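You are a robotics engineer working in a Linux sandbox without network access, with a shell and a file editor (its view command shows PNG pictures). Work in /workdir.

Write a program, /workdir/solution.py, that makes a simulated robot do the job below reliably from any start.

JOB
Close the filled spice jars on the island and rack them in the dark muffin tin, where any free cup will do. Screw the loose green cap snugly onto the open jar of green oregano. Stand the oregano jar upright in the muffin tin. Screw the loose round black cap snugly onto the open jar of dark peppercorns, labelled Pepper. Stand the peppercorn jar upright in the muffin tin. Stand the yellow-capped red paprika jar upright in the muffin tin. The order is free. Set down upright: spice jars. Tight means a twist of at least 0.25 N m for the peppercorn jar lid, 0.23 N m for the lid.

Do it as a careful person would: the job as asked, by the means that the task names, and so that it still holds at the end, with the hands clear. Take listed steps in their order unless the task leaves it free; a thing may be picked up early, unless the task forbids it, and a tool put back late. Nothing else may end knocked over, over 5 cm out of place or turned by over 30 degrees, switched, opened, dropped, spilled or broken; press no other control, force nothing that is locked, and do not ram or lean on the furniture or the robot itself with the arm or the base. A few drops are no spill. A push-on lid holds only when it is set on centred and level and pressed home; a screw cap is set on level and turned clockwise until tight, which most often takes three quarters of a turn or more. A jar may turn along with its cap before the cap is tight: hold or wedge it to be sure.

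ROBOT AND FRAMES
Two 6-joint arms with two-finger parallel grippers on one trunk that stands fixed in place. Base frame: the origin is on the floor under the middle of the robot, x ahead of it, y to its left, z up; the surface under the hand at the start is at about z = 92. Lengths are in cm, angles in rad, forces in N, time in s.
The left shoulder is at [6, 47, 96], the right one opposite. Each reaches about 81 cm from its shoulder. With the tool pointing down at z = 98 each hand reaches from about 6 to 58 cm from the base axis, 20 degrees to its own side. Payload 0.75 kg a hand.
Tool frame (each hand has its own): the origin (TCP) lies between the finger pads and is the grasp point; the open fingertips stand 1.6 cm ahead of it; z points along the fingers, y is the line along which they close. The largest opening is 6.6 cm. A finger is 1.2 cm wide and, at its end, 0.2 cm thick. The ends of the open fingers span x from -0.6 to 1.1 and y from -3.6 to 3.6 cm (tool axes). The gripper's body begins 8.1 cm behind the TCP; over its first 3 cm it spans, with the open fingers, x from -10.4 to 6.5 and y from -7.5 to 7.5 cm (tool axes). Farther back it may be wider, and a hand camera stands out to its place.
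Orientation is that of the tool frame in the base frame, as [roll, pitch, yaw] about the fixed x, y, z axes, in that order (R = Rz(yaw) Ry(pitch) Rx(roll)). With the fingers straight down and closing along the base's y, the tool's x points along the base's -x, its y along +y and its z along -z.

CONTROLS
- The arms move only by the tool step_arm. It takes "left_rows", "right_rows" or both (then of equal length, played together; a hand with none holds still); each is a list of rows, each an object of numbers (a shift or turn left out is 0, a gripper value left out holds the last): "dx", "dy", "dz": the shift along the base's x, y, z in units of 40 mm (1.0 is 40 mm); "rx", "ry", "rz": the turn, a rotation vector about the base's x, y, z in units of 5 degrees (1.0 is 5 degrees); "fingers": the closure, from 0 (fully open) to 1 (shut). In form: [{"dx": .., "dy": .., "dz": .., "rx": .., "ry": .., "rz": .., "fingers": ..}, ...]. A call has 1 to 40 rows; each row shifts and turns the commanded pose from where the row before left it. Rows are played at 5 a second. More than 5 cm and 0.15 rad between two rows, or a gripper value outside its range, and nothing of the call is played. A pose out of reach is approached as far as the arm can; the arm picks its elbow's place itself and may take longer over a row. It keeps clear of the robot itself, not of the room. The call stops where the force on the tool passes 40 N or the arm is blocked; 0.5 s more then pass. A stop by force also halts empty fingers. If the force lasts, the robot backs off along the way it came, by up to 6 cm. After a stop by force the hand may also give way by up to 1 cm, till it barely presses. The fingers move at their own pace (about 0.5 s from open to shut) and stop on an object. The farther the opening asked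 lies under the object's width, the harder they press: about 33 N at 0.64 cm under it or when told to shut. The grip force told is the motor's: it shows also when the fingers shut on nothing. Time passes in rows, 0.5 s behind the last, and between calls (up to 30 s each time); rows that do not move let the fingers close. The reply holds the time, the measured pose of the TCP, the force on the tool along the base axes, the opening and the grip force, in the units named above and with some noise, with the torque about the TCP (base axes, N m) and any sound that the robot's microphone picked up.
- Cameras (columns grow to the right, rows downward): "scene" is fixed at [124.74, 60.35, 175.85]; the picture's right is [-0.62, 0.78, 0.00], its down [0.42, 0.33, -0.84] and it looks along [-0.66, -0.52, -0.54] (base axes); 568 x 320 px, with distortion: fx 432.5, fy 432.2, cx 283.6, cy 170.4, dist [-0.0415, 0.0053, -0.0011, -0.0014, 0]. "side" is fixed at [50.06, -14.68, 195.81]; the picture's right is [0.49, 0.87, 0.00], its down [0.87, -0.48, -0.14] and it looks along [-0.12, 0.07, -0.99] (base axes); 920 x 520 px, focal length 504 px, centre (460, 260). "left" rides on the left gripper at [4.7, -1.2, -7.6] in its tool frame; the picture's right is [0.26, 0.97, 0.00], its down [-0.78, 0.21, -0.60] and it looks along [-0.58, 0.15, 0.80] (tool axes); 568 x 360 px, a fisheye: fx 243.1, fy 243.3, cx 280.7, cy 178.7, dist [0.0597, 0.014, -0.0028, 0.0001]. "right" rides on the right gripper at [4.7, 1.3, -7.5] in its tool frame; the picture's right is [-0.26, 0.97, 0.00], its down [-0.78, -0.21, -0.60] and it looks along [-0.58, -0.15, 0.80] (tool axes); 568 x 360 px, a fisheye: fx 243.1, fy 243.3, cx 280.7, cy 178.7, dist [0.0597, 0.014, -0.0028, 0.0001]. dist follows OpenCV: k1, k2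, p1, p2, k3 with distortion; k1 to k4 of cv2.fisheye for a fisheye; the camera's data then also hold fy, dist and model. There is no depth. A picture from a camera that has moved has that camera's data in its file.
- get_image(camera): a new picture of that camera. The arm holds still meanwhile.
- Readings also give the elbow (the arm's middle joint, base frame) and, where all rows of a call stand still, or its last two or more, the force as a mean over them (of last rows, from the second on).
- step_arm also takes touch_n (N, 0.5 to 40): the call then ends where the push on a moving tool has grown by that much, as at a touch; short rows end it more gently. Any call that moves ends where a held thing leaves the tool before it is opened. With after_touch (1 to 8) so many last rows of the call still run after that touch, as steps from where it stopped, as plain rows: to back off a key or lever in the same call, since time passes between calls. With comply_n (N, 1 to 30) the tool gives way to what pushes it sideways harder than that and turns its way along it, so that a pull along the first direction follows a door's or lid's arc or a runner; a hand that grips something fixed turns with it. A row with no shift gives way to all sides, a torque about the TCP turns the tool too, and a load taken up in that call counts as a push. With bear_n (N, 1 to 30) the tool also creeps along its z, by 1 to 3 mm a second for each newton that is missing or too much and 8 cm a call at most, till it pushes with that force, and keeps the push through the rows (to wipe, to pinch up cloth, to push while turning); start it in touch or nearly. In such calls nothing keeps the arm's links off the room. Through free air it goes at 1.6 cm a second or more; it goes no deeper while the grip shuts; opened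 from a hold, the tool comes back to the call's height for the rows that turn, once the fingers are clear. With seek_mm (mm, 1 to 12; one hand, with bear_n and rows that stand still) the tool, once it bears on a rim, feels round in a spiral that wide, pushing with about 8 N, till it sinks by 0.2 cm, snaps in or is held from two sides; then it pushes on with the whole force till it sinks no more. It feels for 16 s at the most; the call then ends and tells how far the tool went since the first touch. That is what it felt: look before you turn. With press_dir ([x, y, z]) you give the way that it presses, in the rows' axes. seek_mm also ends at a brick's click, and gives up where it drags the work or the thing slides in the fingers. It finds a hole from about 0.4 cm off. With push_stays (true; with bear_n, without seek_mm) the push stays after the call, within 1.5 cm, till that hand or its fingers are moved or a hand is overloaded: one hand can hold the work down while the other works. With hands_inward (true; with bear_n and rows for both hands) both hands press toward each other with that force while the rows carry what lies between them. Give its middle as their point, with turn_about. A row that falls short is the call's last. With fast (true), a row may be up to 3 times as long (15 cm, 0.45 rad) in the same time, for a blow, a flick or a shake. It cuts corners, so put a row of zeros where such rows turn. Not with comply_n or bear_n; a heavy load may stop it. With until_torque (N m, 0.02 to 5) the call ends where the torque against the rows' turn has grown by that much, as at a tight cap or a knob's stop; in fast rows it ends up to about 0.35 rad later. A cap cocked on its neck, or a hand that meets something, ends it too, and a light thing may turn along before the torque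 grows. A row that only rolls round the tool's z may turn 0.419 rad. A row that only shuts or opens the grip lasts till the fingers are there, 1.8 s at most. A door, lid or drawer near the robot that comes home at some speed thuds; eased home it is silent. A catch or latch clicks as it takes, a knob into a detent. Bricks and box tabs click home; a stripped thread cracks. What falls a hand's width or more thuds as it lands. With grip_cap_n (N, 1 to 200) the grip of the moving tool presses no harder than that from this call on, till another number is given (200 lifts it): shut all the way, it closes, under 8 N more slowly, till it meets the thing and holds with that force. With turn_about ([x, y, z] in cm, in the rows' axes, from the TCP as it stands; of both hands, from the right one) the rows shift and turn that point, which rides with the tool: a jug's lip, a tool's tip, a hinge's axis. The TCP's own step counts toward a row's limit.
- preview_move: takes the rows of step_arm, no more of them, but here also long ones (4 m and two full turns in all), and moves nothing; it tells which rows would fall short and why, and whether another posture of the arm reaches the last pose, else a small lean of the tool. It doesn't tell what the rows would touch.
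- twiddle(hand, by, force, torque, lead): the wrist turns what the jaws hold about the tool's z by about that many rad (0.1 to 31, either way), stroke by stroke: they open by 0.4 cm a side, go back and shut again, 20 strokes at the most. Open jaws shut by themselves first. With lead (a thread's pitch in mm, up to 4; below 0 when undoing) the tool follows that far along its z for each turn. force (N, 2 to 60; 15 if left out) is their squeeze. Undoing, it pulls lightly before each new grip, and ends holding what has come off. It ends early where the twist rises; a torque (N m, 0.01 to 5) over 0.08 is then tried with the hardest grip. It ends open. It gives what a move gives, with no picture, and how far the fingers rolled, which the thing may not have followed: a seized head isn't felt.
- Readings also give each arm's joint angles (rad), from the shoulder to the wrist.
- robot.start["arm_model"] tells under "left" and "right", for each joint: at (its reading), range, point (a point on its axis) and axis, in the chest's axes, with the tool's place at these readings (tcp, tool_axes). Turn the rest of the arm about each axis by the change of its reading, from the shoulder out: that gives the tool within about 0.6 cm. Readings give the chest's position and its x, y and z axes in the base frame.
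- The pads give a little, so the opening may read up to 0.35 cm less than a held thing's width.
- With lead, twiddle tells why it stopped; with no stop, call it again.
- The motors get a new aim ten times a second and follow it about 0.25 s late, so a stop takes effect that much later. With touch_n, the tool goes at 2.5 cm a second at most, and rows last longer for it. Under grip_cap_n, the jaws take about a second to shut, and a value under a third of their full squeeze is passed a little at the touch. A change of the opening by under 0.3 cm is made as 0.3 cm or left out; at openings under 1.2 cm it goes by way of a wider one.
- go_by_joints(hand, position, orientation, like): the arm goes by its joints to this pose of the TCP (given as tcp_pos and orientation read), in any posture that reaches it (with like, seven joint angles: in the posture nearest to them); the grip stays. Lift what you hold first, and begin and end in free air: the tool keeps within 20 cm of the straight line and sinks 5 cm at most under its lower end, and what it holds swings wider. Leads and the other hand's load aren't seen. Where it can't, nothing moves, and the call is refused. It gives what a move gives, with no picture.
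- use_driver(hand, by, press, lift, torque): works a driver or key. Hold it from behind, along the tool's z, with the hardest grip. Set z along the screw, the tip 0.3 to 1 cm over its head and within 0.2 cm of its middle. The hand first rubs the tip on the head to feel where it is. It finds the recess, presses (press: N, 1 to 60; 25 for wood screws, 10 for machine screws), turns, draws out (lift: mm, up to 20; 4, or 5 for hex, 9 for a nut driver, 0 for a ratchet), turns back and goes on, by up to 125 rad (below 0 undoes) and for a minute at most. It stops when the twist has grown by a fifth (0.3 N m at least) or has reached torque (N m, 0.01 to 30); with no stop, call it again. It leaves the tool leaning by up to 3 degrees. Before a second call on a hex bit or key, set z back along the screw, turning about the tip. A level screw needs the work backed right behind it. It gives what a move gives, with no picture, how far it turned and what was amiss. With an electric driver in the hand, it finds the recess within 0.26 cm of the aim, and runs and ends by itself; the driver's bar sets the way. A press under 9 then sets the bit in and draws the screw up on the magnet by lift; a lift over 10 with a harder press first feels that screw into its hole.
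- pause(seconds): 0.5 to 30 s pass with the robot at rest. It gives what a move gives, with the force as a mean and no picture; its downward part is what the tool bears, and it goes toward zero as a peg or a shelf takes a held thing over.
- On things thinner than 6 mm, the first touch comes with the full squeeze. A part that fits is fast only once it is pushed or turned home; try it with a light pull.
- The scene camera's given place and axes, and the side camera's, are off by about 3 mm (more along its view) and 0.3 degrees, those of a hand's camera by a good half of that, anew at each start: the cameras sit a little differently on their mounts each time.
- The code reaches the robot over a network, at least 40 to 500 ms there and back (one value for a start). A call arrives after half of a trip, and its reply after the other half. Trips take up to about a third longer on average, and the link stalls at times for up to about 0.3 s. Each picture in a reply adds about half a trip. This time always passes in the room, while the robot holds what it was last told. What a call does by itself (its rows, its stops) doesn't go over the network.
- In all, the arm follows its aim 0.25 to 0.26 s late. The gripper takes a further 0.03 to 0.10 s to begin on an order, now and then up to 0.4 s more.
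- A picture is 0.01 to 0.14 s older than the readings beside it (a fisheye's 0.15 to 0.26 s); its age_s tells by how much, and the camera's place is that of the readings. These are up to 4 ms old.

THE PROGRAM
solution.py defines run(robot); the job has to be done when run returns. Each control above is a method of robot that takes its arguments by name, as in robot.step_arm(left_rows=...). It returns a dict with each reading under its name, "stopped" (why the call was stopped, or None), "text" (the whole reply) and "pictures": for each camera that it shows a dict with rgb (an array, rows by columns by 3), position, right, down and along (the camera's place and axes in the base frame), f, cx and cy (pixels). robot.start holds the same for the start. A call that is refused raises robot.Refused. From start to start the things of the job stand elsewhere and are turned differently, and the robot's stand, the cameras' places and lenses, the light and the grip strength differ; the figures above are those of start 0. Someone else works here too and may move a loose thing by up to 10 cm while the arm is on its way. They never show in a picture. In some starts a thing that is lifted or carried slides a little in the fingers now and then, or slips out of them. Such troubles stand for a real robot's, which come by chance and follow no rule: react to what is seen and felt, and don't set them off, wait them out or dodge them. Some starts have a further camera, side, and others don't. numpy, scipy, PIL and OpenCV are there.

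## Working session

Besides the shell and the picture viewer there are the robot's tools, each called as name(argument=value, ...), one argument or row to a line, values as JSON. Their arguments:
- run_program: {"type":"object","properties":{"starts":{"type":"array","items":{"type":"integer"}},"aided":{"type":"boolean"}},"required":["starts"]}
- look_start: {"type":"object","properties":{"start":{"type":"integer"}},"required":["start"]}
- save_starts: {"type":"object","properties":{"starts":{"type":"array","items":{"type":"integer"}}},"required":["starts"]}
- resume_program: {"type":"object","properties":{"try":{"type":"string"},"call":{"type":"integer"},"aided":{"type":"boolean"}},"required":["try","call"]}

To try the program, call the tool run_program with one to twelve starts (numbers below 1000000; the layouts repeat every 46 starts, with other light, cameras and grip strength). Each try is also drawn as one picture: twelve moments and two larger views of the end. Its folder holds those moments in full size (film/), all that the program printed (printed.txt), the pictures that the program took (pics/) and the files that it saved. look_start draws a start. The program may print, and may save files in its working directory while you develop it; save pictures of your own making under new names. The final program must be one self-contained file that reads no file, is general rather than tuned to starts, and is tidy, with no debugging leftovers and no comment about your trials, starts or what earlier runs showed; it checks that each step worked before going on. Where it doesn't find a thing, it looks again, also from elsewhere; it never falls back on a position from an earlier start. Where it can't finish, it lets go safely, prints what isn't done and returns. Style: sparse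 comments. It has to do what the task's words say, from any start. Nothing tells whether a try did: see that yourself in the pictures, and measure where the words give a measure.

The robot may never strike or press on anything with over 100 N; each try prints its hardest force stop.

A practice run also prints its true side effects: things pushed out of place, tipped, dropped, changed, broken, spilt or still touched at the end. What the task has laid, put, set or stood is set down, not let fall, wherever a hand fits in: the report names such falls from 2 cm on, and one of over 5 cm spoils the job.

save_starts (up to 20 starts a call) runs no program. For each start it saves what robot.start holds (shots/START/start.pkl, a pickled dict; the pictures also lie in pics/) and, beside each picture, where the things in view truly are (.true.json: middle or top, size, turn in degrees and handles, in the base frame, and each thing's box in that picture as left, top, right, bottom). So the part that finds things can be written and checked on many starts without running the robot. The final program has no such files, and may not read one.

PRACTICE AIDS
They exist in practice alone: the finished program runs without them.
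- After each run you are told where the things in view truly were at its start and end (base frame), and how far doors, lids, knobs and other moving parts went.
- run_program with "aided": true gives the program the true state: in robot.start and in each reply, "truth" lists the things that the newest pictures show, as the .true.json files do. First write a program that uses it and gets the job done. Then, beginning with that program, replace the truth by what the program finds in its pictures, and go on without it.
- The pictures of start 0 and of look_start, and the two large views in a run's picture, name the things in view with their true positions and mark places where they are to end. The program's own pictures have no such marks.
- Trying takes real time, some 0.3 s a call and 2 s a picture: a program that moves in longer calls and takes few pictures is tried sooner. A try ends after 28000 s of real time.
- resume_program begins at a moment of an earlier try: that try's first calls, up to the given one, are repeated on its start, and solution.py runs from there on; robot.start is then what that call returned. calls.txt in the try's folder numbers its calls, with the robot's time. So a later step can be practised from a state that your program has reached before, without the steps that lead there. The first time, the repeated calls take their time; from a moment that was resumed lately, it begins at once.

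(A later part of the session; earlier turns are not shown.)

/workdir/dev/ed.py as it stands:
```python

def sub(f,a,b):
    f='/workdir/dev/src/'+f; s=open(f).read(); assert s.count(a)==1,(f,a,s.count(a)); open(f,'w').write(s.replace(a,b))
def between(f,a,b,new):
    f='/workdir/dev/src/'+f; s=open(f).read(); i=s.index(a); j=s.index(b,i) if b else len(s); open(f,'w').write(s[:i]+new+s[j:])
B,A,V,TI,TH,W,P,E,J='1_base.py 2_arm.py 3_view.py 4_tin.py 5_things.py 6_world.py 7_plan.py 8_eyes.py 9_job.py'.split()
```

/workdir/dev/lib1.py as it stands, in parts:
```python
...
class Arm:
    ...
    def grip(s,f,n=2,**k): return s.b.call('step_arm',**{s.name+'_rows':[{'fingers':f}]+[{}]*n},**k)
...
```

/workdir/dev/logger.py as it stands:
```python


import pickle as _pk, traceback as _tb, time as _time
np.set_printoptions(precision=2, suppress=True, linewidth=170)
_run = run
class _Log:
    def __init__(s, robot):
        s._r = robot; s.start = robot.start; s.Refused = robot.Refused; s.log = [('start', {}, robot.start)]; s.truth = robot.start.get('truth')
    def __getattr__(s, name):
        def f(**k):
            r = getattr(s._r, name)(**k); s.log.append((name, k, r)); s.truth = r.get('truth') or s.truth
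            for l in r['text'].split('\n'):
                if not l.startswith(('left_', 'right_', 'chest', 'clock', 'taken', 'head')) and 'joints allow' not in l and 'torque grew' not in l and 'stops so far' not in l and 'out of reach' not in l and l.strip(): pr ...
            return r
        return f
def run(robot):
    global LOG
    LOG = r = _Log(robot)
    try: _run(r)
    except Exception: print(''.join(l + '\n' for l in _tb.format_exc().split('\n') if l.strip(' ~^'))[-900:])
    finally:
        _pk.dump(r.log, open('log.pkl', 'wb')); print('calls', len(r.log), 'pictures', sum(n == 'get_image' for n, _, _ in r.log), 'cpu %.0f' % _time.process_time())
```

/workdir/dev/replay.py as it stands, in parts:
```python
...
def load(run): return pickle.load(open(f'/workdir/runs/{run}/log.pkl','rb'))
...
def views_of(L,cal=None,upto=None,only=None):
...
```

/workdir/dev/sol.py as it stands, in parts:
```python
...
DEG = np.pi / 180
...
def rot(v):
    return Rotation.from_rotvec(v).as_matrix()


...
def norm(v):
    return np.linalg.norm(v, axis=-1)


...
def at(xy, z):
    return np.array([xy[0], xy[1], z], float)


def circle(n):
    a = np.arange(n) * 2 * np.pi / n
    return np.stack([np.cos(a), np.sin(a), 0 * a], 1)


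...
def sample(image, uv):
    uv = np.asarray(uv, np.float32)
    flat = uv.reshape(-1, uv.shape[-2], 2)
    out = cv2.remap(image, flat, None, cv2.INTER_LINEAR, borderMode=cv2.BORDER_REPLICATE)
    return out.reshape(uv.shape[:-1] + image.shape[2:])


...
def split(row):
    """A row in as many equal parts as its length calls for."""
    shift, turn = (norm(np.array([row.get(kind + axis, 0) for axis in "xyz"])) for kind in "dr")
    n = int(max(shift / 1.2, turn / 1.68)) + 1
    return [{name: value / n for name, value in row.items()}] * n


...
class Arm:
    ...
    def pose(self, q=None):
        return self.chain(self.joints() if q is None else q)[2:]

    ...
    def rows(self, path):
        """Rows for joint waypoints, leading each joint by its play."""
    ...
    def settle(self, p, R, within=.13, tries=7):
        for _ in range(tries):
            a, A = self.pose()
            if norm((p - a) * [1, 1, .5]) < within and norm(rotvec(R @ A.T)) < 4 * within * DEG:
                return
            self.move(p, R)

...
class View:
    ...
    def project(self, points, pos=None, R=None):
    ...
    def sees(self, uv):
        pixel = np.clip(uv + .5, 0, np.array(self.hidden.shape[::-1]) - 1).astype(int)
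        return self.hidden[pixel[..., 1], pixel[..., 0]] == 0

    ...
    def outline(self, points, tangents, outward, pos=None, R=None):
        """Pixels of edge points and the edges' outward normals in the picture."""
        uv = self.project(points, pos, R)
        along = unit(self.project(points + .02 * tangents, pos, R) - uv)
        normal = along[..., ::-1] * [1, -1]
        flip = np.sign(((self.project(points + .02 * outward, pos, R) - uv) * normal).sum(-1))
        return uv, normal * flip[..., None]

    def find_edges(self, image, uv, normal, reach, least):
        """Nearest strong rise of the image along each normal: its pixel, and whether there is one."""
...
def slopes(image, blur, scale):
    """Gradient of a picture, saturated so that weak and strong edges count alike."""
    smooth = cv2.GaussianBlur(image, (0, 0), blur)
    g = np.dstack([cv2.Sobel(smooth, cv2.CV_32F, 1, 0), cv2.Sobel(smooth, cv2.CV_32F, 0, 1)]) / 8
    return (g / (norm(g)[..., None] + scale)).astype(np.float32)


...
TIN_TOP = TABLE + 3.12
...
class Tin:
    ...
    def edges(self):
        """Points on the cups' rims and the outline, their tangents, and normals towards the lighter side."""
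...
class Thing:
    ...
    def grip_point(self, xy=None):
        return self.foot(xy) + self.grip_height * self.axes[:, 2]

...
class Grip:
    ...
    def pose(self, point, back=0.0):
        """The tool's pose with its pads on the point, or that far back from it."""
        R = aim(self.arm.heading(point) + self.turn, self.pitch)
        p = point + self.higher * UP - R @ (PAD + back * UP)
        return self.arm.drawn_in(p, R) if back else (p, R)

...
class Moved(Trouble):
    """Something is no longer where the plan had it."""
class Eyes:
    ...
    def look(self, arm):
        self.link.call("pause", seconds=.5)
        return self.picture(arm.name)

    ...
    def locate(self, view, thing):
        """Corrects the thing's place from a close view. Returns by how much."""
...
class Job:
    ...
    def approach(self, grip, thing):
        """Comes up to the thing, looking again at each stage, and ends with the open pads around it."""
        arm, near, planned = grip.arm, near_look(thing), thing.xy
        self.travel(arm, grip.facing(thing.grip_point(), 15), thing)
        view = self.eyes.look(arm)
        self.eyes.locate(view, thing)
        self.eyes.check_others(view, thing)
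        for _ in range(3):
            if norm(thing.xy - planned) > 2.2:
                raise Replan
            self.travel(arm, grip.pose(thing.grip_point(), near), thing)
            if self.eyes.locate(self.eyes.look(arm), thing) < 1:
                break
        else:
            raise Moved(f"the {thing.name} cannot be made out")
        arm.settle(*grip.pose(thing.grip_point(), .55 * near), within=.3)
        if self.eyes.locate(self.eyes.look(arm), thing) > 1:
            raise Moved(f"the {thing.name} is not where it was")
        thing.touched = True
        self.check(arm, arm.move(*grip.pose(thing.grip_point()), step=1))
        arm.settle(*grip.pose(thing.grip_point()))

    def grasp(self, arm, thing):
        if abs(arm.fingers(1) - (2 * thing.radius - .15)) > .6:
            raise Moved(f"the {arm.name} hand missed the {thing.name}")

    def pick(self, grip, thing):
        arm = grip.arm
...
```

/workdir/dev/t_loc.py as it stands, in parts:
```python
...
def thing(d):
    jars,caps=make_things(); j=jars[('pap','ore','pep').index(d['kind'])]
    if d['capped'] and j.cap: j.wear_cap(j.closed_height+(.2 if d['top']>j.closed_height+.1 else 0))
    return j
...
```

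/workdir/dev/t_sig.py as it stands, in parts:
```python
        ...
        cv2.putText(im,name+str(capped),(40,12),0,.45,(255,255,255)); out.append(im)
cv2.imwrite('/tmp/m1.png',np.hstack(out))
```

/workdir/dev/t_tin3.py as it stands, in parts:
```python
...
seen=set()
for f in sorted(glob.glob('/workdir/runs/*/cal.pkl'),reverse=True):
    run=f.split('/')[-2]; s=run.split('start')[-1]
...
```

```bash
cd /workdir/dev; cat replay.py; cat t_tinmv.py; cat /tmp/t13.py; cat trace.py; ls /workdir; ls /workdir/tries | tail -15
```

```text
import sys; sys.path.insert(0,'/workdir/dev')
from sol import *; import pickle, glob, os, time
np.set_printoptions(precision=2,suppress=True,linewidth=170)
def load(run): return pickle.load(open(f'/workdir/runs/{run}/log.pkl','rb'))
def truth_of(tr):
    o={}; jars=sorted([t for t in tr if t['name']=='spice jar'],key=lambda t:t['centre'][1])
    for t in tr:
        n=t['name']
        if n=='muffin tin': o['tin']=t
        elif n=='peppercorn jar': o['pep']=t
        elif n=='peppercorn jar lid': o['bla']=t
        elif n=='lid': o['gre' if t['centre'][2]<96 else 'yel']=t
    if len(jars)==2: o['pap'],o['ore']=jars
    return o
def views_of(L,cal=None,upto=None,only=None):
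    class R_: start=L[0][2]
    link=Link(R_); arms={n:Arm(link,n) for n in ('left','right')}; out={}
    cams={n:Camera(n,arms.get(n)) for n in L[0][2]['pictures']}
    for n,e in (cal or {}).items():
        cams[n].errors=e
        if n in arms: arms[n].zero=e[:6]
    for i,(n,k,r) in enumerate(L[:upto]):
        if 'left_tcp_pos' in r: link.last=r
        if i==0 or (only is not None and i>30 and i not in only): continue
        for c,p in r['pictures'].items():
            v=View(p,cams[c]); v.rgb=p['rgb']; v.name=c; v.state=link.last; v.truth=r.get('truth')
            for a in arms.values():
                if a is not v.camera.arm: v.hide_arm(a)
            out[i]=v
    return arms,cams,out
def calibrated(run,n=12,only=None):
    L=load(run); f=f'/workdir/runs/{run}/cal.pkl'
    if not os.path.exists(f):
        arms,cams,V=views_of(L); H=list(V.values())[:n]; tin,_=search_tin([v for v in H if not v.camera.arm])
        M=[(v,match_tin(v,tin,turn_to_tin(v,tin) if v.camera.arm else v.R)) for v in H]; tin,e=calibrate([m for m in M if m[1]],tin)
        [v.recalibrate() for v in H]
        M=[(v,match_tin(v,tin,v.R)) for v in H]; tin,e=calibrate([m for m in M if m[1]],tin); print(run,np.array(e))
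        pickle.dump(({n:c.errors for n,c in cams.items()},(tin.x,tin.y,tin.yaw)),open(f,'wb'))
    cal,t=pickle.load(open(f,'rb'))
    return (L,Tin(*t))+views_of(L,cal,only=only)
def resumed(run,base,n):
    """log of a resumed run, with the base run's calibration"""
    L=load(base)[:n+1]+load(run)[1:]; cal,t=pickle.load(open(f'/workdir/runs/{base}/cal.pkl','rb'))
    return (L,Tin(*t))+views_of(L,cal)
import sys,pickle,numpy as np
for run in sys.argv[1:]:
    L=pickle.load(open(f'/workdir/runs/{run}/log.pkl','rb')); last=None; out=[]
    for i,(n,k,r) in enumerate(L):
        for t in r.get('truth') or []:
            if t['name']=='muffin tin':
                c=np.array([*t['centre'][:2],t['yaw']/10])
                if last is not None and np.abs(c-last).max()>.25: out.append('#%d %s'%(i,(c-last).round(1)))
                if last is None or np.abs(c-last).max()>.25: last=c
    print(run,' '.join(out))
import sys; sys.path.insert(0,'/workdir/dev')
from t_loc2 import *
run='037_start206'; ks=[int(w[0][1:]) for w in map(str.split,open(f'/workdir/runs/{run}/details.txt')) if w[1]=='loc' and w[2]=='ore']
L,tin,arms,cams,V=calibrated(run,only=set(ks)); job=world_at(run,179); jar=job.world.jars[1]; ref=np.array([41.3,19.4,92]); left=np.array([-.85,.52,0])
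out=[]
for k in ks:
    v=V[k]; f,fit=fit_shape(v,jar.shape,ref,jar.axes,np.array([left,np.cross(left,UP),UP]),(1.8,.9,.75))
    out.append((np.degrees(v.joints).round(1),'%d lat %.2f fwd %.2f up %.2f fit %.2f'%(k,(f-ref)@left,(f-ref)@np.cross(left,UP),f[2]-92,fit)))
for q,s in sorted(out,key=lambda o:o[0][4]): print(q,s)


def tstr(*keys):
    return ' '.join('%s(%.1f,%.1f,%.1f y%d t%s)' % (t['name'][:3] + t['name'][-3:], *t['centre'], t['yaw'], t.get('tilt')) for t in LOG.truth or [] if any(k in t['name'] for k in keys or ('lid', 'jar')))
def ncall(): return len(LOG.log) - 1 + OFFSET
OFFSET = 0
def _wrap(cls, name, after):
    f = getattr(cls, name)
    def g(self, *a, **k):
        r = f(self, *a, **k); after(self, r, *a, **k); return r
    setattr(cls, name, g)
import sys as _sys, types as _types
_sys.modules['solmod'] = _m = _types.ModuleType('solmod')
for _k, _v in list(globals().items()):
    if isinstance(_v, type) and _v.__module__ == __name__: _v.__module__ = 'solmod'; setattr(_m, _k, _v)
def save_state(job):
    import pickle
    rb = job.link.robot; job.link.robot = None; pickle.dump(job, open('state%d.pkl' % ncall(), 'wb')); job.link.robot = rb
def load_state(robot, run, n):
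    global OFFSET
    import pickle
    job = pickle.load(open('/workdir/runs/%s/state%d.pkl' % (run, n), 'rb')); job.link.robot = robot; OFFSET = n
    jars, caps = make_things()
    for old, new in zip(job.world.jars + job.world.caps, jars + caps):
        state = {k: getattr(old, k) for k in ('xy', 'base', 'capped', 'tight', 'cup', 'cap', 'offered', 'confirmed', 'touched', 'fallen') if hasattr(old, k)}; h = old.height
        old.__dict__ = {**new.__dict__, **state}
    for j in job.world.jars:
        if j.cap and j.capped: j.wear_cap(j.closed_height + .2 * (not j.tight))
    for c in job.eyes.cameras.values(): c.__dict__.setdefault('counter_shade', None)
    return job
def _step(self, r):
    a = r[1]
    if r[0] == 'draw': return print('#%d' % ncall(), 'draw%s%d/%d>%d,%d' % (a.arm.name[0], round(a.pitch / DEG), round(a.turn / DEG), *r[2]), end=' ')
    if r[0] == 'carry' and a.thing.fallen is not None: print('UP(%d,%d y%d t%d)' % (*a.thing.xy, a.thing.fallen / DEG, round(a.take.turn / DEG)), end='')
    print('#%d' % ncall(), '%s%s%d%s' % (a.thing.name[:3], a.take.arm.name[0].upper(), round(a.take.pitch / DEG), '>%d,%d' % tuple(a.xy) if a.cup is None else '=%d' % a.cup) if r[0] == 'carry' else r[0][0].upper() + a.name[0] + r[2].name[:3], end=' ')
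_wrap(Planner, 'next_step', _step)
def _surv(self, r, *a):
    import pickle
    pickle.dump(({n: c.errors for n, c in self.cameras.items()}, (self.world.tin.x, self.world.tin.y, self.world.tin.yaw)), open('cal.pkl', 'wb'))
_wrap(Eyes, 'survey', _surv)
_ostep = Job.step
def _jstep(self): save_state(self); _ostep(self)
Job.step = _jstep

_oinit = Trouble.__init__
def _tinit(self, *a): _oinit(self, *a); print('!#%d' % ncall(), end=' ')
Trouble.__init__ = _tinit

def note(*a):
    with open('details.txt', 'a') as f: print('#%d' % ncall(), *a, file=f)
def tnear(thing, xy=None):
    T = [t for t in LOG.truth or [] if ('lid' in t['name'] if 'cap' in thing.name else t['name'].endswith('jar'))]
    return min(T, key=lambda t: norm(np.array(t['centre'][:2]) - (thing.xy if xy is None else xy)), default=None)
def terr(thing):
    t = tnear(thing); return None if t is None else (thing.xy - t['centre'][:2]).round(2)
_wrap(Eyes, 'locate', lambda s, r, v, t: note('loc', t.name[:3], 'd%.0f' % norm(v.pos - t.grip_point()), 'shift %.2f' % r, 'err', terr(t), '' if t.fallen is None else 'yaw %.1f' % (t.fallen / DEG)))
def _ml(s, r, v, l):
    foot, axes = l.placed(); t = tnear(l.thing, foot[:2]); half = {'pap': 5, 'ore': 5, 'pep': 6.15, 'gre': .9, 'bla': 1.1}[l.thing.name[:3]]
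    note('load', l.thing.name[:3], 'moved %.2f fit %.2f' % (r, l.fit), 'foot', foot.round(1), 't%d' % (np.arccos(min(1, axes[2, 2])) / DEG), t and 'err %s t%d' % ((foot + half * axes[:, 2] - t['centre']).round(1), t['tilt']), 'o%.2f' % l.arm.opening())
    if r > .4: print('~%.1f%s' % (r, '' if l.seen else '?'), end=' ')
_wrap(Eyes, 'track_cap', _ml); _wrap(Eyes, 'track_jar', _ml)
def _seat(s, r, g, j, aside, deeper):
    t, c = tnear(j), tnear(j.cap, j.xy); note('seat', j.name[:3], r, aside, t and (np.subtract(c['centre'], t['centre']).round(1), c['tilt'], t['tilt'])); print('S' if r else 's', end=' ')
_wrap(Job, 'seat', _seat)
def _stands(s, r, v, j):
    cup = at(s.world.tin.place(CUPS[j.cup]), j.base); foot, fit = fit_shape(s.clear_view(v, j, j.xy), j.top, cup); t = tnear(j)
    note('stands', j.name[:3], r, '%.2f' % fit, (foot - cup)[:2], t and (t['centre'], t['tilt']))
_wrap(Eyes, 'stands', _stands)
def _sn(s, r, a, w):
    L = LOG.log; i = max(k for k in range(len(L)) if 'until_torque' in L[k][1])
    note("snug", "%.2f" % r, ['%.0f:%.2f' % (x[2][a.name + '_joint angles'][6] / DEG, x[2][a.name + '_moment'][2]) for x in L[i - 1:]])
_wrap(Job, 'snug', _sn)
_wrap(Eyes, 'spot', lambda s, r, v, t: t.fallen is None and note('spot', t.name[:3], '%.2f' % r[0], r[1]))
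_wrap(Eyes, 'place', lambda s, r, v, t: note('place', t.name[:3], '%.2f' % r, t.xy, t.fallen and round(t.fallen / DEG)))
_wrap(Job, 'grasp', lambda s, r, a, t: note('grasp', t.name[:3], a.opening()))
_rinit = Replan.__init__
def _ri(self, *a): _rinit(self, *a); print('replan', end=' ')
Replan.__init__ = _ri
_wrap(Eyes, 'tin_in', lambda s, r, v: note('tin', len(v), '%.1f' % norm(r.corners() - s.world.tin.corners()).max()))
dev
pics
runs
shots
solution.py
start0ls: cannot access '/workdir/tries': No such file or directory
```

```bash
cd /workdir/dev; cat t_loc2.py; cat build.sh; sed -n 1,60p /workdir/runs/037_start206/details.txt; cat /workdir/runs/037_start206/printed.txt | head -20
```

```text
# replays every logged locate with the prior that the run had
from t_fit import *
import re,solmod_shim,types,sol
def states(run): return sorted(int(f.split('state')[-1][:-4]) for f in glob.glob(f'/workdir/runs/{run}/state*.pkl'))
def world_at(run,i):
    job=pickle.load(open(f'/workdir/runs/{run}/state{max(n for n in states(run) if n<i)}.pkl','rb')); jars,caps=make_things()
    for old,new in zip(job.world.jars+job.world.caps,jars+caps):
        st={k:getattr(old,k) for k in ('xy','base','capped','tight','cup','cap','offered','confirmed','touched','fallen') if hasattr(old,k)}; old.__dict__={**new.__dict__,**st}
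    for j in job.world.jars:
        if j.cap and j.capped: j.wear_cap(j.closed_height+.2*(not j.tight))
    return job
def cases(run,kinds=('loc',)):
    L,tin,arms,cams,V=calibrated(run); out=[]
    for l in open(f'/workdir/runs/{run}/details.txt'):
        w=l.split()
        if w[1] in kinds: out.append((int(w[0][1:]),w[2]))
    for i,kind in out+EXTRA.get(run,[]):
        job=world_at(run,i); W=job.world; th=[t for t in W.jars+W.caps if t.name[:3]==kind][0]; v=V[i]
        classify(v,W.counter.points,W.standing())
        T=[t for t in v.truth if ('lid' in t['name'] if 'cap' in th.name else t['name'].endswith('jar'))]
        yield i,job,th,v,T,(np.array([tin.x,tin.y]))
EXTRA={'025_start13':[(182,'pep'),(208,'pep')],'025_start19':[(316,'pep')]}
if __name__=='__main__':
  rows=[]
  for run in sys.argv[1:]:
    for i,job,th,v,T,_ in cases(run):
        t=min(T,key=lambda t:norm(t['centre'][:2]-th.xy)); old=th.xy
        if norm(t['centre'][:2]-th.xy)>1.5: continue
        cv=job.eyes.clear_view(v,th,th.xy); foot,fit=fit_shape(cv,th.shape,th.foot(),reach=.9); sh=shows(cv,th,foot)
        try: r=job.eyes.locate(v,th)
        except Moved: r=99
        rows.append((run,i,th.name[:3]+'C'*bool(getattr(th,'capped',0)),fit,sh or 0,r,norm(th.xy-t['centre'][:2]),norm(v.pos-th.grip_point())))
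  for k in sorted({r[2] for r in rows}):
    A=np.array([r[3:] for r in rows if r[2]==k]); print(k,len(A),'fit',np.percentile(A[:,0],[0,10,50]),'shows',np.percentile(A[:,1],[0,10,50]),'prod',np.percentile(A[:,0]*A[:,1],[0,10,50]),'shift',np.percentile(A[:,2],[50,90,100]))
  for r in rows:
    if r[5]>.9 or r[3]*r[4]<.17: print(r[:3],np.array(r[3:]))
#!/bin/bash
# build.sh [extra files]: dev build (with logger); build.sh final
cd /workdir
if [ "$1" = final ]; then cat dev/src/[1-9]_*.py > solution.py; else cat dev/src/[1-9]_*.py "$@" dev/logger.py > solution.py; fi
cat dev/src/[1-9]_*.py > dev/sol.py
python -c "import ast;ast.parse(open('solution.py').read())"
#37 tin 1 0.7
#51 spot pap 0.67 [ 44.11 -14.14]
#51 place pap 0.67 [ 44.11 -14.14] None
#51 spot ore 0.39 [41.47 19.54]
#51 place ore 0.39 [41.47 19.54] None
#51 spot gre 0.67 [40.55 11.85]
#51 spot pep 0.42 [47.74 -0.84]
#51 place pep 0.42 [47.74 -0.84] None
#51 spot bla 0.69 [40.48 -1.78]
#54 loc pap d23 shift 0.44 err None 
#57 loc pap d17 shift 0.07 err None 
#60 loc pap d13 shift 0.04 err None 
#64 grasp pap 4.22
#67 load pap moved 0.00 fit 0.71 foot [ 44.3 -14.5  94.1] t0 None o4.22
#68 tin 1 0.7
#70 load pap moved 0.00 fit 0.71 foot [ 39.7 -11.4  94.2] t0 None o4.22
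#72 load pap moved 0.00 fit 0.71 foot [ 36.  -10.2  93.7] t0 None o4.22
#77 load pap moved 0.00 fit 0.71 foot [36.3 -9.7 92. ] t1 None o4.22
#84 loc pap d22 shift 0.31 err None 
#87 loc pap d17 shift 0.20 err None 
#90 loc pap d13 shift 0.07 err None 
#93 grasp pap 4.11
#96 load pap moved 0.00 fit 0.66 foot [36.4 -9.7 94.1] t0 None o4.11
#98 load pap moved 0.00 fit 0.66 foot [38.3 -5.8 96.3] t1 None o4.11
#100 load pap moved 0.00 fit 0.66 foot [39.9 -1.4 97.1] t0 None o4.11
#101 tin 1 0.8
#103 load pap moved 0.00 fit 0.66 foot [41.6  3.  96.9] t0 None o4.11
#104 tin 1 0.7
#106 load pap moved 0.00 fit 0.66 foot [43.6  6.7 94.7] t0 None o4.11
#107 tin 1 0.8
#109 load pap moved 0.00 fit 0.66 foot [45.1  9.  97.6] t0 None o4.11
#110 tin 1 0.7
#112 load pap moved 0.00 fit 0.66 foot [48.1 14.  97.9] t0 None o4.11
#113 tin 1 0.7
#115 load pap moved 0.00 fit 0.66 foot [50.  16.4 98. ] t0 None o4.11
#116 tin 1 0.7
#118 load pap moved 0.00 fit 0.66 foot [51.8 18.9 97.9] t0 None o4.11
#119 tin 1 0.7
#121 load pap moved 0.00 fit 0.66 foot [53.7 21.7 96.7] t0 None o4.11
#123 load pap moved 0.00 fit 0.66 foot [55.5 24.1 96.7] t0 None o4.11
#125 load pap moved 0.00 fit 0.66 foot [57.4 26.6 96.7] t0 None o4.11
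#127 load pap moved 0.00 fit 0.66 foot [58.2 28.  97.1] t0 None o4.11
#128 tin 1 0.7
#133 load pap moved 0.00 fit 0.66 foot [58.1 27.7 94.2] t0 None o4.11
#135 load pap moved 0.00 fit 0.66 foot [58.1 28.  93.4] t0 None o4.11
#138 load pap moved 0.00 fit 0.46 foot [58.2 27.8 92.5] t0 None o4.11
#143 stands pap True 0.67 [0.08 0.  ] None
#147 loc gre d23 shift 0.09 err None 
#150 loc gre d14 shift 0.07 err None 
#153 loc gre d12 shift 0.07 err None 
#159 grasp gre 3.8
#161 load gre moved 0.00 fit 0.56 foot [40.7 11.6 94.5] t0 None o3.80
#164 load gre moved 0.00 fit 0.56 foot [ 39.7  21.6 107. ] t1 None o3.80
#171 seat ore True 0 None
#179 loc ore d26 shift 0.25 err None 
#182 loc ore d17 shift 0.45 err None 
#185 loc ore d13 shift 1.31 err None 
#211 tin 8 0.6
#211 spot ore 0.66 [41.27 20.31]
#211 place ore 0.66 [41.27 20.31] None
#51 papR60>36,-10 #81 papL48=11 #144 Clore S #176 Tlore !#185 Setback: the oregano jar is not where it was.
#211 Tlore !#220 Setback: the oregano jar is not where it was.
#240 Tlore !#249 Setback: the oregano jar is not where it was.
#275 Tlore !#284 Setback: the oregano jar is not where it was.
#304 Tlore !#313 Setback: the oregano jar is not where it was.
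#339 Tlore !#349 Setback: the oregano jar is not where it was.
#369 Tlore !#379 Setback: the oregano jar is not where it was.
#405 Tlore !#414 Setback: the oregano jar is not where it was.
#435 Tlore !#444 Setback: the oregano jar is not where it was.
#471 Tlore !#480 Setback: the oregano jar is not where it was.
#500 Tlore !#509 Setback: the oregano jar is not where it was.
#535 Tlore !#544 Setback: the oregano jar is not where it was.
#564 Tlore !#573 Setback: the oregano jar is not where it was.
#599 Tlore !#609 Setback: the oregano jar is not where it was.
#629 Tlore !#639 Setback: the oregano jar is not where it was.
Not done: the green cap is not tight on the oregano jar; the black cap is not tight on the peppercorn jar; the oregano jar is not seen standing in the tin; the peppercorn jar is not seen standing in the tin.
calls 644 pictures 204 cpu 55
```

```bash
cd /workdir/dev; (ulimit -v 2500000; timeout 300 python3 /tmp/t13.py | tail -40)
```

```text
[ 59.7  32.2  86.3   3.6 -13.1  -2.7] 281 lat -0.23 fwd 0.14 up 0.23 fit 0.58
[ 59.7  32.   86.5   1.5 -13.1  -0.7] 541 lat -0.23 fwd 0.10 up 0.22 fit 0.59
[ 59.3  32.   86.3   1.7 -13.   -1. ] 411 lat -0.41 fwd 0.09 up 0.22 fit 0.57
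[ 59.5  31.8  86.6   2.  -13.   -1.5] 570 lat -0.30 fwd 0.20 up 0.30 fit 0.57
[ 59.6  31.6  86.5   3.  -12.8  -2.4] 246 lat -0.28 fwd 0.15 up 0.19 fit 0.58
[ 59.3  32.4  85.8   1.8 -12.7  -1. ] 345 lat -0.20 fwd 0.23 up 0.33 fit 0.57
[ 59.5  32.2  85.9   2.  -12.5  -1.2] 441 lat -0.35 fwd 0.23 up 0.27 fit 0.58
[ 59.3  31.8  86.3   1.9 -12.5  -1.5] 635 lat -0.37 fwd 0.14 up 0.22 fit 0.56
[ 59.4  32.1  85.9   4.  -12.4  -2.8] 310 lat -0.43 fwd 0.20 up 0.28 fit 0.57
[ 59.6  31.8  86.1   3.3 -12.3  -2.9] 506 lat -0.40 fwd 0.25 up 0.28 fit 0.58
[59.1 39.4 74.9  3.3 -8.8 -2.5] 509 lat 0.89 fwd -0.10 up 0.40 fit 0.56
[59.2 39.7 74.6  3.2 -8.7 -2.2] 185 lat 0.88 fwd 0.10 up 0.44 fit 0.55
[59.2 39.6 74.6  4.5 -8.5 -3.6] 220 lat 0.89 fwd -0.13 up 0.39 fit 0.57
[59.  39.6 74.5  2.  -8.4 -1.1] 313 lat 0.98 fwd -0.13 up 0.45 fit 0.57
[59.2 39.4 74.7  3.3 -8.2 -2.4] 284 lat 1.03 fwd -0.17 up 0.27 fit 0.57
[59.2 39.6 74.3  3.7 -8.2 -2.9] 444 lat 0.98 fwd -0.14 up 0.44 fit 0.57
[59.3 39.9 73.9  4.6 -8.2 -3.4] 573 lat 1.03 fwd -0.08 up 0.45 fit 0.58
[59.3 39.8 73.6  6.  -8.  -4.8] 609 lat 0.99 fwd 0.03 up 0.40 fit 0.59
[59.1 39.4 74.1  5.2 -7.9 -3.7] 379 lat 0.93 fwd 0.00 up 0.39 fit 0.58
[59.2 39.3 74.6  4.4 -7.9 -3.5] 414 lat 1.01 fwd -0.05 up 0.43 fit 0.59
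[59.2 39.7 74.   4.3 -7.9 -3.4] 544 lat 1.01 fwd -0.00 up 0.42 fit 0.59
[59.3 39.5 74.3  6.  -7.8 -4.6] 249 lat 1.04 fwd -0.10 up 0.42 fit 0.58
[59.1 39.9 73.3  3.4 -7.7 -2.5] 639 lat 0.91 fwd -0.05 up 0.47 fit 0.58
[59.3 40.4 72.7  1.7 -7.6 -0.9] 349 lat 1.07 fwd 0.01 up 0.40 fit 0.54
[59.3 40.1 73.3  6.6 -7.6 -5.6] 480 lat 0.98 fwd 0.05 up 0.45 fit 0.58
[59.9 21.  67.9  2.9 46.8 -1.9] 214 lat 0.08 fwd 0.16 up -0.10 fit 0.71
[59.9 20.8 67.5  3.1 48.2 -2.2] 342 lat 0.10 fwd 0.19 up 0.04 fit 0.71
[59.6 21.4 66.4  3.2 48.6 -2.2] 179 lat 0.03 fwd 0.20 up -0.17 fit 0.71
[59.9 21.  67.2  2.7 48.8 -1.7] 408 lat 0.01 fwd 0.23 up -0.19 fit 0.71
[59.8 21.5 66.3  2.9 48.8 -2.4] 474 lat 0.07 fwd 0.16 up 0.05 fit 0.71
[59.5 21.  66.9  3.3 49.  -2.3] 278 lat 0.05 fwd 0.18 up -0.09 fit 0.71
[59.6 21.4 66.5  3.2 49.1 -2.3] 503 lat 0.13 fwd 0.16 up -0.10 fit 0.71
[59.9 21.8 66.3  2.6 49.1 -1.6] 602 lat -0.01 fwd 0.10 up -0.02 fit 0.71
[60.  21.2 66.8  2.6 49.2 -1.7] 307 lat 0.01 fwd 0.20 up -0.05 fit 0.71
[59.5 21.5 66.3  3.1 49.2 -2.5] 538 lat 0.05 fwd 0.12 up -0.04 fit 0.71
[59.6 21.4 66.5  3.1 49.4 -2.2] 438 lat 0.01 fwd 0.18 up -0.02 fit 0.71
[59.6 21.7 66.3  3.1 49.4 -2.1] 567 lat 0.10 fwd 0.23 up -0.10 fit 0.71
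[60.  21.7 65.9  2.8 49.5 -1.9] 632 lat 0.03 fwd 0.22 up -0.09 fit 0.71
[59.6 22.  65.9  3.3 49.7 -2.5] 243 lat 0.08 fwd 0.24 up -0.13 fit 0.71
[59.8 22.  64.9  2.7 50.5 -1.8] 372 lat 0.06 fwd 0.15 up -0.10 fit 0.71
```

```bash
cd /workdir/dev; python3 - <<'EOF'
import sys; sys.path.insert(0,'/workdir/dev')
from ed import *
sub(J,'''        arm.settle(*grip.pose(thing.grip_point(), .55 * near), within=.3)
        if self.eyes.locate(self.eyes.look(arm), thing) > 1:
            raise Moved(f"the {thing.name} is not where it was")
        thing.touched = True
''','''        thing.touched = True
        for part, limit in ((.55, 2), (.38, 1.5), (.2, 1)):
            arm.settle(*grip.pose(thing.grip_point(), part * near), within=.3)
            shift = self.eyes.locate(self.eyes.look(arm), thing)
            if shift > limit:
                raise Moved(f"the {thing.name} is not where it was")
            if shift < .5:
                break
''')
EOF
cat x_res.py x_r.py; cat t_surv2.py; ls /workdir/runs | tail -40 | tr '\n' ' '
```

```text
def _resume(robot):
    global Job
    job = load_state(robot, RES[0], RES[1]); job.link.last = {**job.link.last, **{k: v for k, v in robot.start.items() if k != 'pictures'}}
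    for a in job.arms: a.__dict__.setdefault('home', a.read('joint angles'))
    try: job.work()
    finally:
        job.let_go(); print(job.undone())
run = _resume
RES=('029_start12',305)
# replays calibrate_all on logged survey pictures
from replay import *
import sol
def replay(run,noside=False):
    L=load(run)
    class R_: start=L[0][2]
    link=Link(R_); arms=[Arm(link,n) for n in ('left','right')]; W=World(arms); E=Eyes(link,W)
    if noside: E.cameras.pop('side')
    idx={}
    for i,(n,k,r) in enumerate(L[:52]):
        if n=='get_image': idx.setdefault(k['camera'],[]).append(i)
    first=min(idx['left']); extra=min(idx['right'])<idx['left'][2]
    if extra: idx['left'].pop(0); idx['right'].pop(0)
    def picture(name):
        i=idx[name].pop(0) if name in('left','right') else idx[name][0]
        link.last=next(L[j][2] for j in range(i,-1,-1) if 'left_tcp_pos' in L[j][2])
        v=View(L[i][2]['pictures'][name],E.cameras[name]); [v.hide_arm(a) for a in arms if a is not v.camera.arm]; return v
    E.picture=picture; E.look_from_above=lambda arm,*a: picture(arm.name)
    for a in arms: a.park=lambda:None
    E.first_tin=lambda fixed,attempt: search_tin(fixed)[0]
    try: views=E.calibrate_all(0)
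    except Trouble as why: return str(why),None
    m=[bool(match_tin(v,W.tin,v.R)) for v in views]
    return ''.join('x.'[b] for b in m),W.tin
seen=set()
for f in sorted(glob.glob('/workdir/runs/%s/cal.pkl'%sys.argv[1]),reverse=True):
    run=f.split('/')[-2]; s=run.split('start')[-1]
    if s in seen or run<'024' or run[:3] in('030',): continue
    seen.add(s); old=Tin(*pickle.load(open(f,'rb'))[1])
    try: r,t=replay(run)
    except Exception as e: print(run,'exc',repr(e)[:60]); continue
    d=t and norm(t.corners()-old.corners()).max()
    if t is None or d>.3 or 'x' in r: print(run,r,t and t.xy,d and round(d,2),flush=True)
print(len(seen))
029_start22 029_start3 029_start5 030_start12 031_start1 031_start14 031_start25 031_start33 031_start40 031_start7 032_start1 032_start14 032_start25 032_start36 032_start44 032_start7 033_start200 033_start201 033_start202 033_start203 033_start204 033_start205 033_start206 033_start207 033_start208 033_start209 033_start210 033_start211 037_start201 037_start206 037_start210 037_start212 037_start213 037_start214 037_start215 037_start216 037_start217 037_start218 037_start219 037_start220 
```

```bash
cd /workdir/dev; cat src/[1-9]_*.py > sol.py; cat t_tin2.py; cat > /tmp/t20.py <<'EOF'
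import sys; sys.path.insert(0,'/workdir/dev')
from replay import *
def match2(view, tin, R, reaches):
    points, tangents, outward = tin.edges()
    pos, image = view.pos, cv2.GaussianBlur(view.grey, (0, 0), .7)
    for reach in reaches:
        uv, normal = view.outline(points, tangents, outward, pos, R)
        found, good = view.find_edges(image, uv, normal, reach, .025)
        if good.sum() < 50: return None,9,0,9
        def misfit(x):
            gap = view.project(points[good], pos + x[3:], rot(x[:3]) @ R) - found[good]
            return np.r_[(gap * normal[good]).sum(1), .15 * (pos + x[3:] - view.pos)]
        fit = least_squares(misfit, np.zeros(6), loss="cauchy", f_scale=.4)
        pos, R = pos + fit.x[3:], rot(fit.x[:3]) @ R
    med,share=np.median(abs(fit.fun)),good.sum()/view.sees(uv).sum()
    return med<=.4 and share>=.6, med, share, norm(view.project(points,pos,R)-view.project(points)).mean()
def turn2(view,tin,span=1.2):
    points, tangents, outward = (part[::2] for part in tin.edges())
    field = slopes(view.grey, 1, .015) * (view.hidden == 0)[..., None]
    normal = view.outline(points, tangents, outward)[1]
    steps=np.linspace(-span,span,31)*DEG
    turns = view.R @ rot([(a, b, 0) for a in steps for b in steps])
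    scores = (sample(field, view.project(points[None], R=turns)) * normal).sum((1, 2))
    return turns[scores.argmax()]
seen=set(); rows=[]
for f in sorted(glob.glob('/workdir/runs/*/cal.pkl'),reverse=True):
    run=f.split('/')[-2]; s=run.split('start')[-1]
    if s in seen or run<'024' or run[:3] in('030',): continue
    seen.add(s); tin=Tin(*pickle.load(open(f,'rb'))[1]); L=load(run)[:8]
    arms,cams,V=views_of(L)
    for v in V.values():
        if v.camera.arm: continue
        a=match2(v,tin,v.R,(7,5,4,3,2,2)); b=match2(v,tin,v.R,(4,3,2,2)); c=match2(v,tin,turn2(v,tin),(7,5,4,3,2,2)); d=match2(v,tin,turn2(v,tin),(2,2,2))
        px=v.focal[0]*(v.pos[2]-TIN_TOP)/norm(v.pos-at(tin.xy,TIN_TOP))**2
        if not all(x[0] for x in (a,b,c,d)) or abs(a[3]-d[3])>.4: print(run,v.name,'%.1f'%px,*['| %d %.2f %.2f %.1f'%(bool(x[0]),*x[1:]) for x in (a,b,c,d)],flush=True)
        rows.append((px,*[bool(x[0]) for x in (a,b,c,d)]))
R=np.array(rows); print(len(R),R[:,1:].sum(0),np.percentile(R[:,0],[0,5,25,50,100]))
EOF
(ulimit -v 2500000; timeout 550 python3 /tmp/t20.py)
```

```text
import sys,time; sys.path.insert(0,'/workdir/dev')
from sol import *; import pickle, os, json, glob
def tin_true(s):
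    for f in glob.glob(f'/workdir/shots/{s}/pics/*.true.json'):
        d=json.load(open(f)); d=d if isinstance(d,list) else d.get('things',d)
        for t in d:
            if t['name']=='muffin tin': return t
n=0
for s in sorted(int(x) for x in os.listdir('/workdir/shots')):
    if s<int(sys.argv[1]): continue
    d=pickle.load(open(f'/workdir/shots/{s}/start.pkl','rb')); t=tin_true(s)
    class R_: start=d
    l=Link(R_); arms=[Arm(l,n) for n in ('left','right')]; out=[]; vs=[]; bad=False
    for c in ('scene','side'):
        if c not in d['pictures']: continue
        v=View(d['pictures'][c],Camera(c)); [v.hide_arm(a) for a in arms]; vs.append(v)
    for k,group in enumerate([[v] for v in vs]+[vs]):
        tin,sc=search_tin(group); e=norm(tin.xy-t['centre'][:2]); a=wrap(2*(tin.yaw-t['yaw']*DEG))/2/DEG
        el='' if k==len(vs) else 'el%2d d%3d '%(np.degrees(np.arcsin(unit(group[0].pos-t['centre'])[2])),norm(group[0].pos-t['centre']))
        b=e>1.5 or abs(a)>3; bad|=b or (k==len(vs) and sc<.55)
        out.append('%s%.2f %.1f %4.1f%s'%(el,sc,e,a,' BAD' if b else ''))
    n+=1
    if bad: print(s,*out,sep=' | ',flush=True)
print(n)
037_start212 scene 1.5 | 0 9.00 0.00 9.0 | 0 9.00 0.00 9.0 | 0 9.00 0.00 9.0 | 0 9.00 0.00 9.0
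037_start212 side 5.4 | 1 0.24 1.00 7.5 | 0 0.67 0.64 4.2 | 1 0.24 1.00 7.5 | 1 0.23 1.00 7.5
033_start211 scene 3.3 | 1 0.24 0.95 6.7 | 0 0.47 0.60 1.4 | 1 0.23 0.95 6.7 | 1 0.24 0.95 6.7
029_start22 side 4.2 | 1 0.23 1.00 7.3 | 0 0.51 0.51 2.4 | 1 0.25 1.00 7.2 | 1 0.23 1.00 7.2
029_start12 scene 3.2 | 1 0.23 0.96 8.1 | 0 0.87 0.40 1.5 | 1 0.24 0.96 8.0 | 1 0.23 0.96 8.1
026_start27 scene 1.8 | 1 0.24 0.92 5.5 | 0 0.98 0.62 1.5 | 1 0.24 0.92 5.5 | 1 0.24 0.92 5.5
128 [127. 122. 127. 127.] [1.02 1.48 2.29 2.88 6.91]
```

```bash
cd /workdir/dev; cat > /tmp/t21.py <<'EOF'
import sys; sys.path.insert(0,'/workdir/dev')
from replay import *
run='037_start212'; tin=Tin(*pickle.load(open(f'/workdir/runs/{run}/cal.pkl','rb'))[1]); L=load(run)[:8]
arms,cams,V=views_of(L)
for v in V.values():
    if v.name=='scene':
        im=cv2.resize(v.rgb[...,::-1].copy(),None,fx=2,fy=2,interpolation=cv2.INTER_CUBIC); pts=tin.edges()[0]; uv=v.project(pts); s=v.sees(uv); print(v.pos,s.sum(),len(s))
        for (x,y),k in zip(uv,s): cv2.circle(im,(int(2*x+1),int(2*y+1)),1,(0,255,0) if k else (0,0,255),-1)
        cv2.imwrite('/tmp/m1.png',im)
EOF
rm -f /tmp/m1.png; python3 /tmp/t21.py; grep ' tin ' /workdir/runs/037_start212/details.txt | head -30 | tr '\n' ';'
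```

```text
[-62.07 100.46 203.16] 7 376
#37 tin 1 0.0;#68 tin 1 1.6;#71 tin 1 1.5;#74 tin 1 1.5;#77 tin 1 1.6;#80 tin 1 1.4;#83 tin 1 1.3;#86 tin 1 1.5;#89 tin 1 1.8;#90 tin 2 1.6;#121 tin 8 1.6;#136 tin 1 2.1;#137 tin 2 2.1;#162 tin 6 2.1;#177 tin 1 2.2;#178 tin 2 2.1;#209 tin 8 2.1;#224 tin 1 0.0;#227 tin 1 2.2;#228 tin 2 2.3;#253 tin 6 2.3;#269 tin 1 2.2;#270 tin 2 2.3;#301 tin 8 2.3;#316 tin 1 0.9;#319 tin 1 1.5;#322 tin 1 1.6;#325 tin 1 1.8;#326 tin 2 1.6;#337 tin 1 0.0;
```

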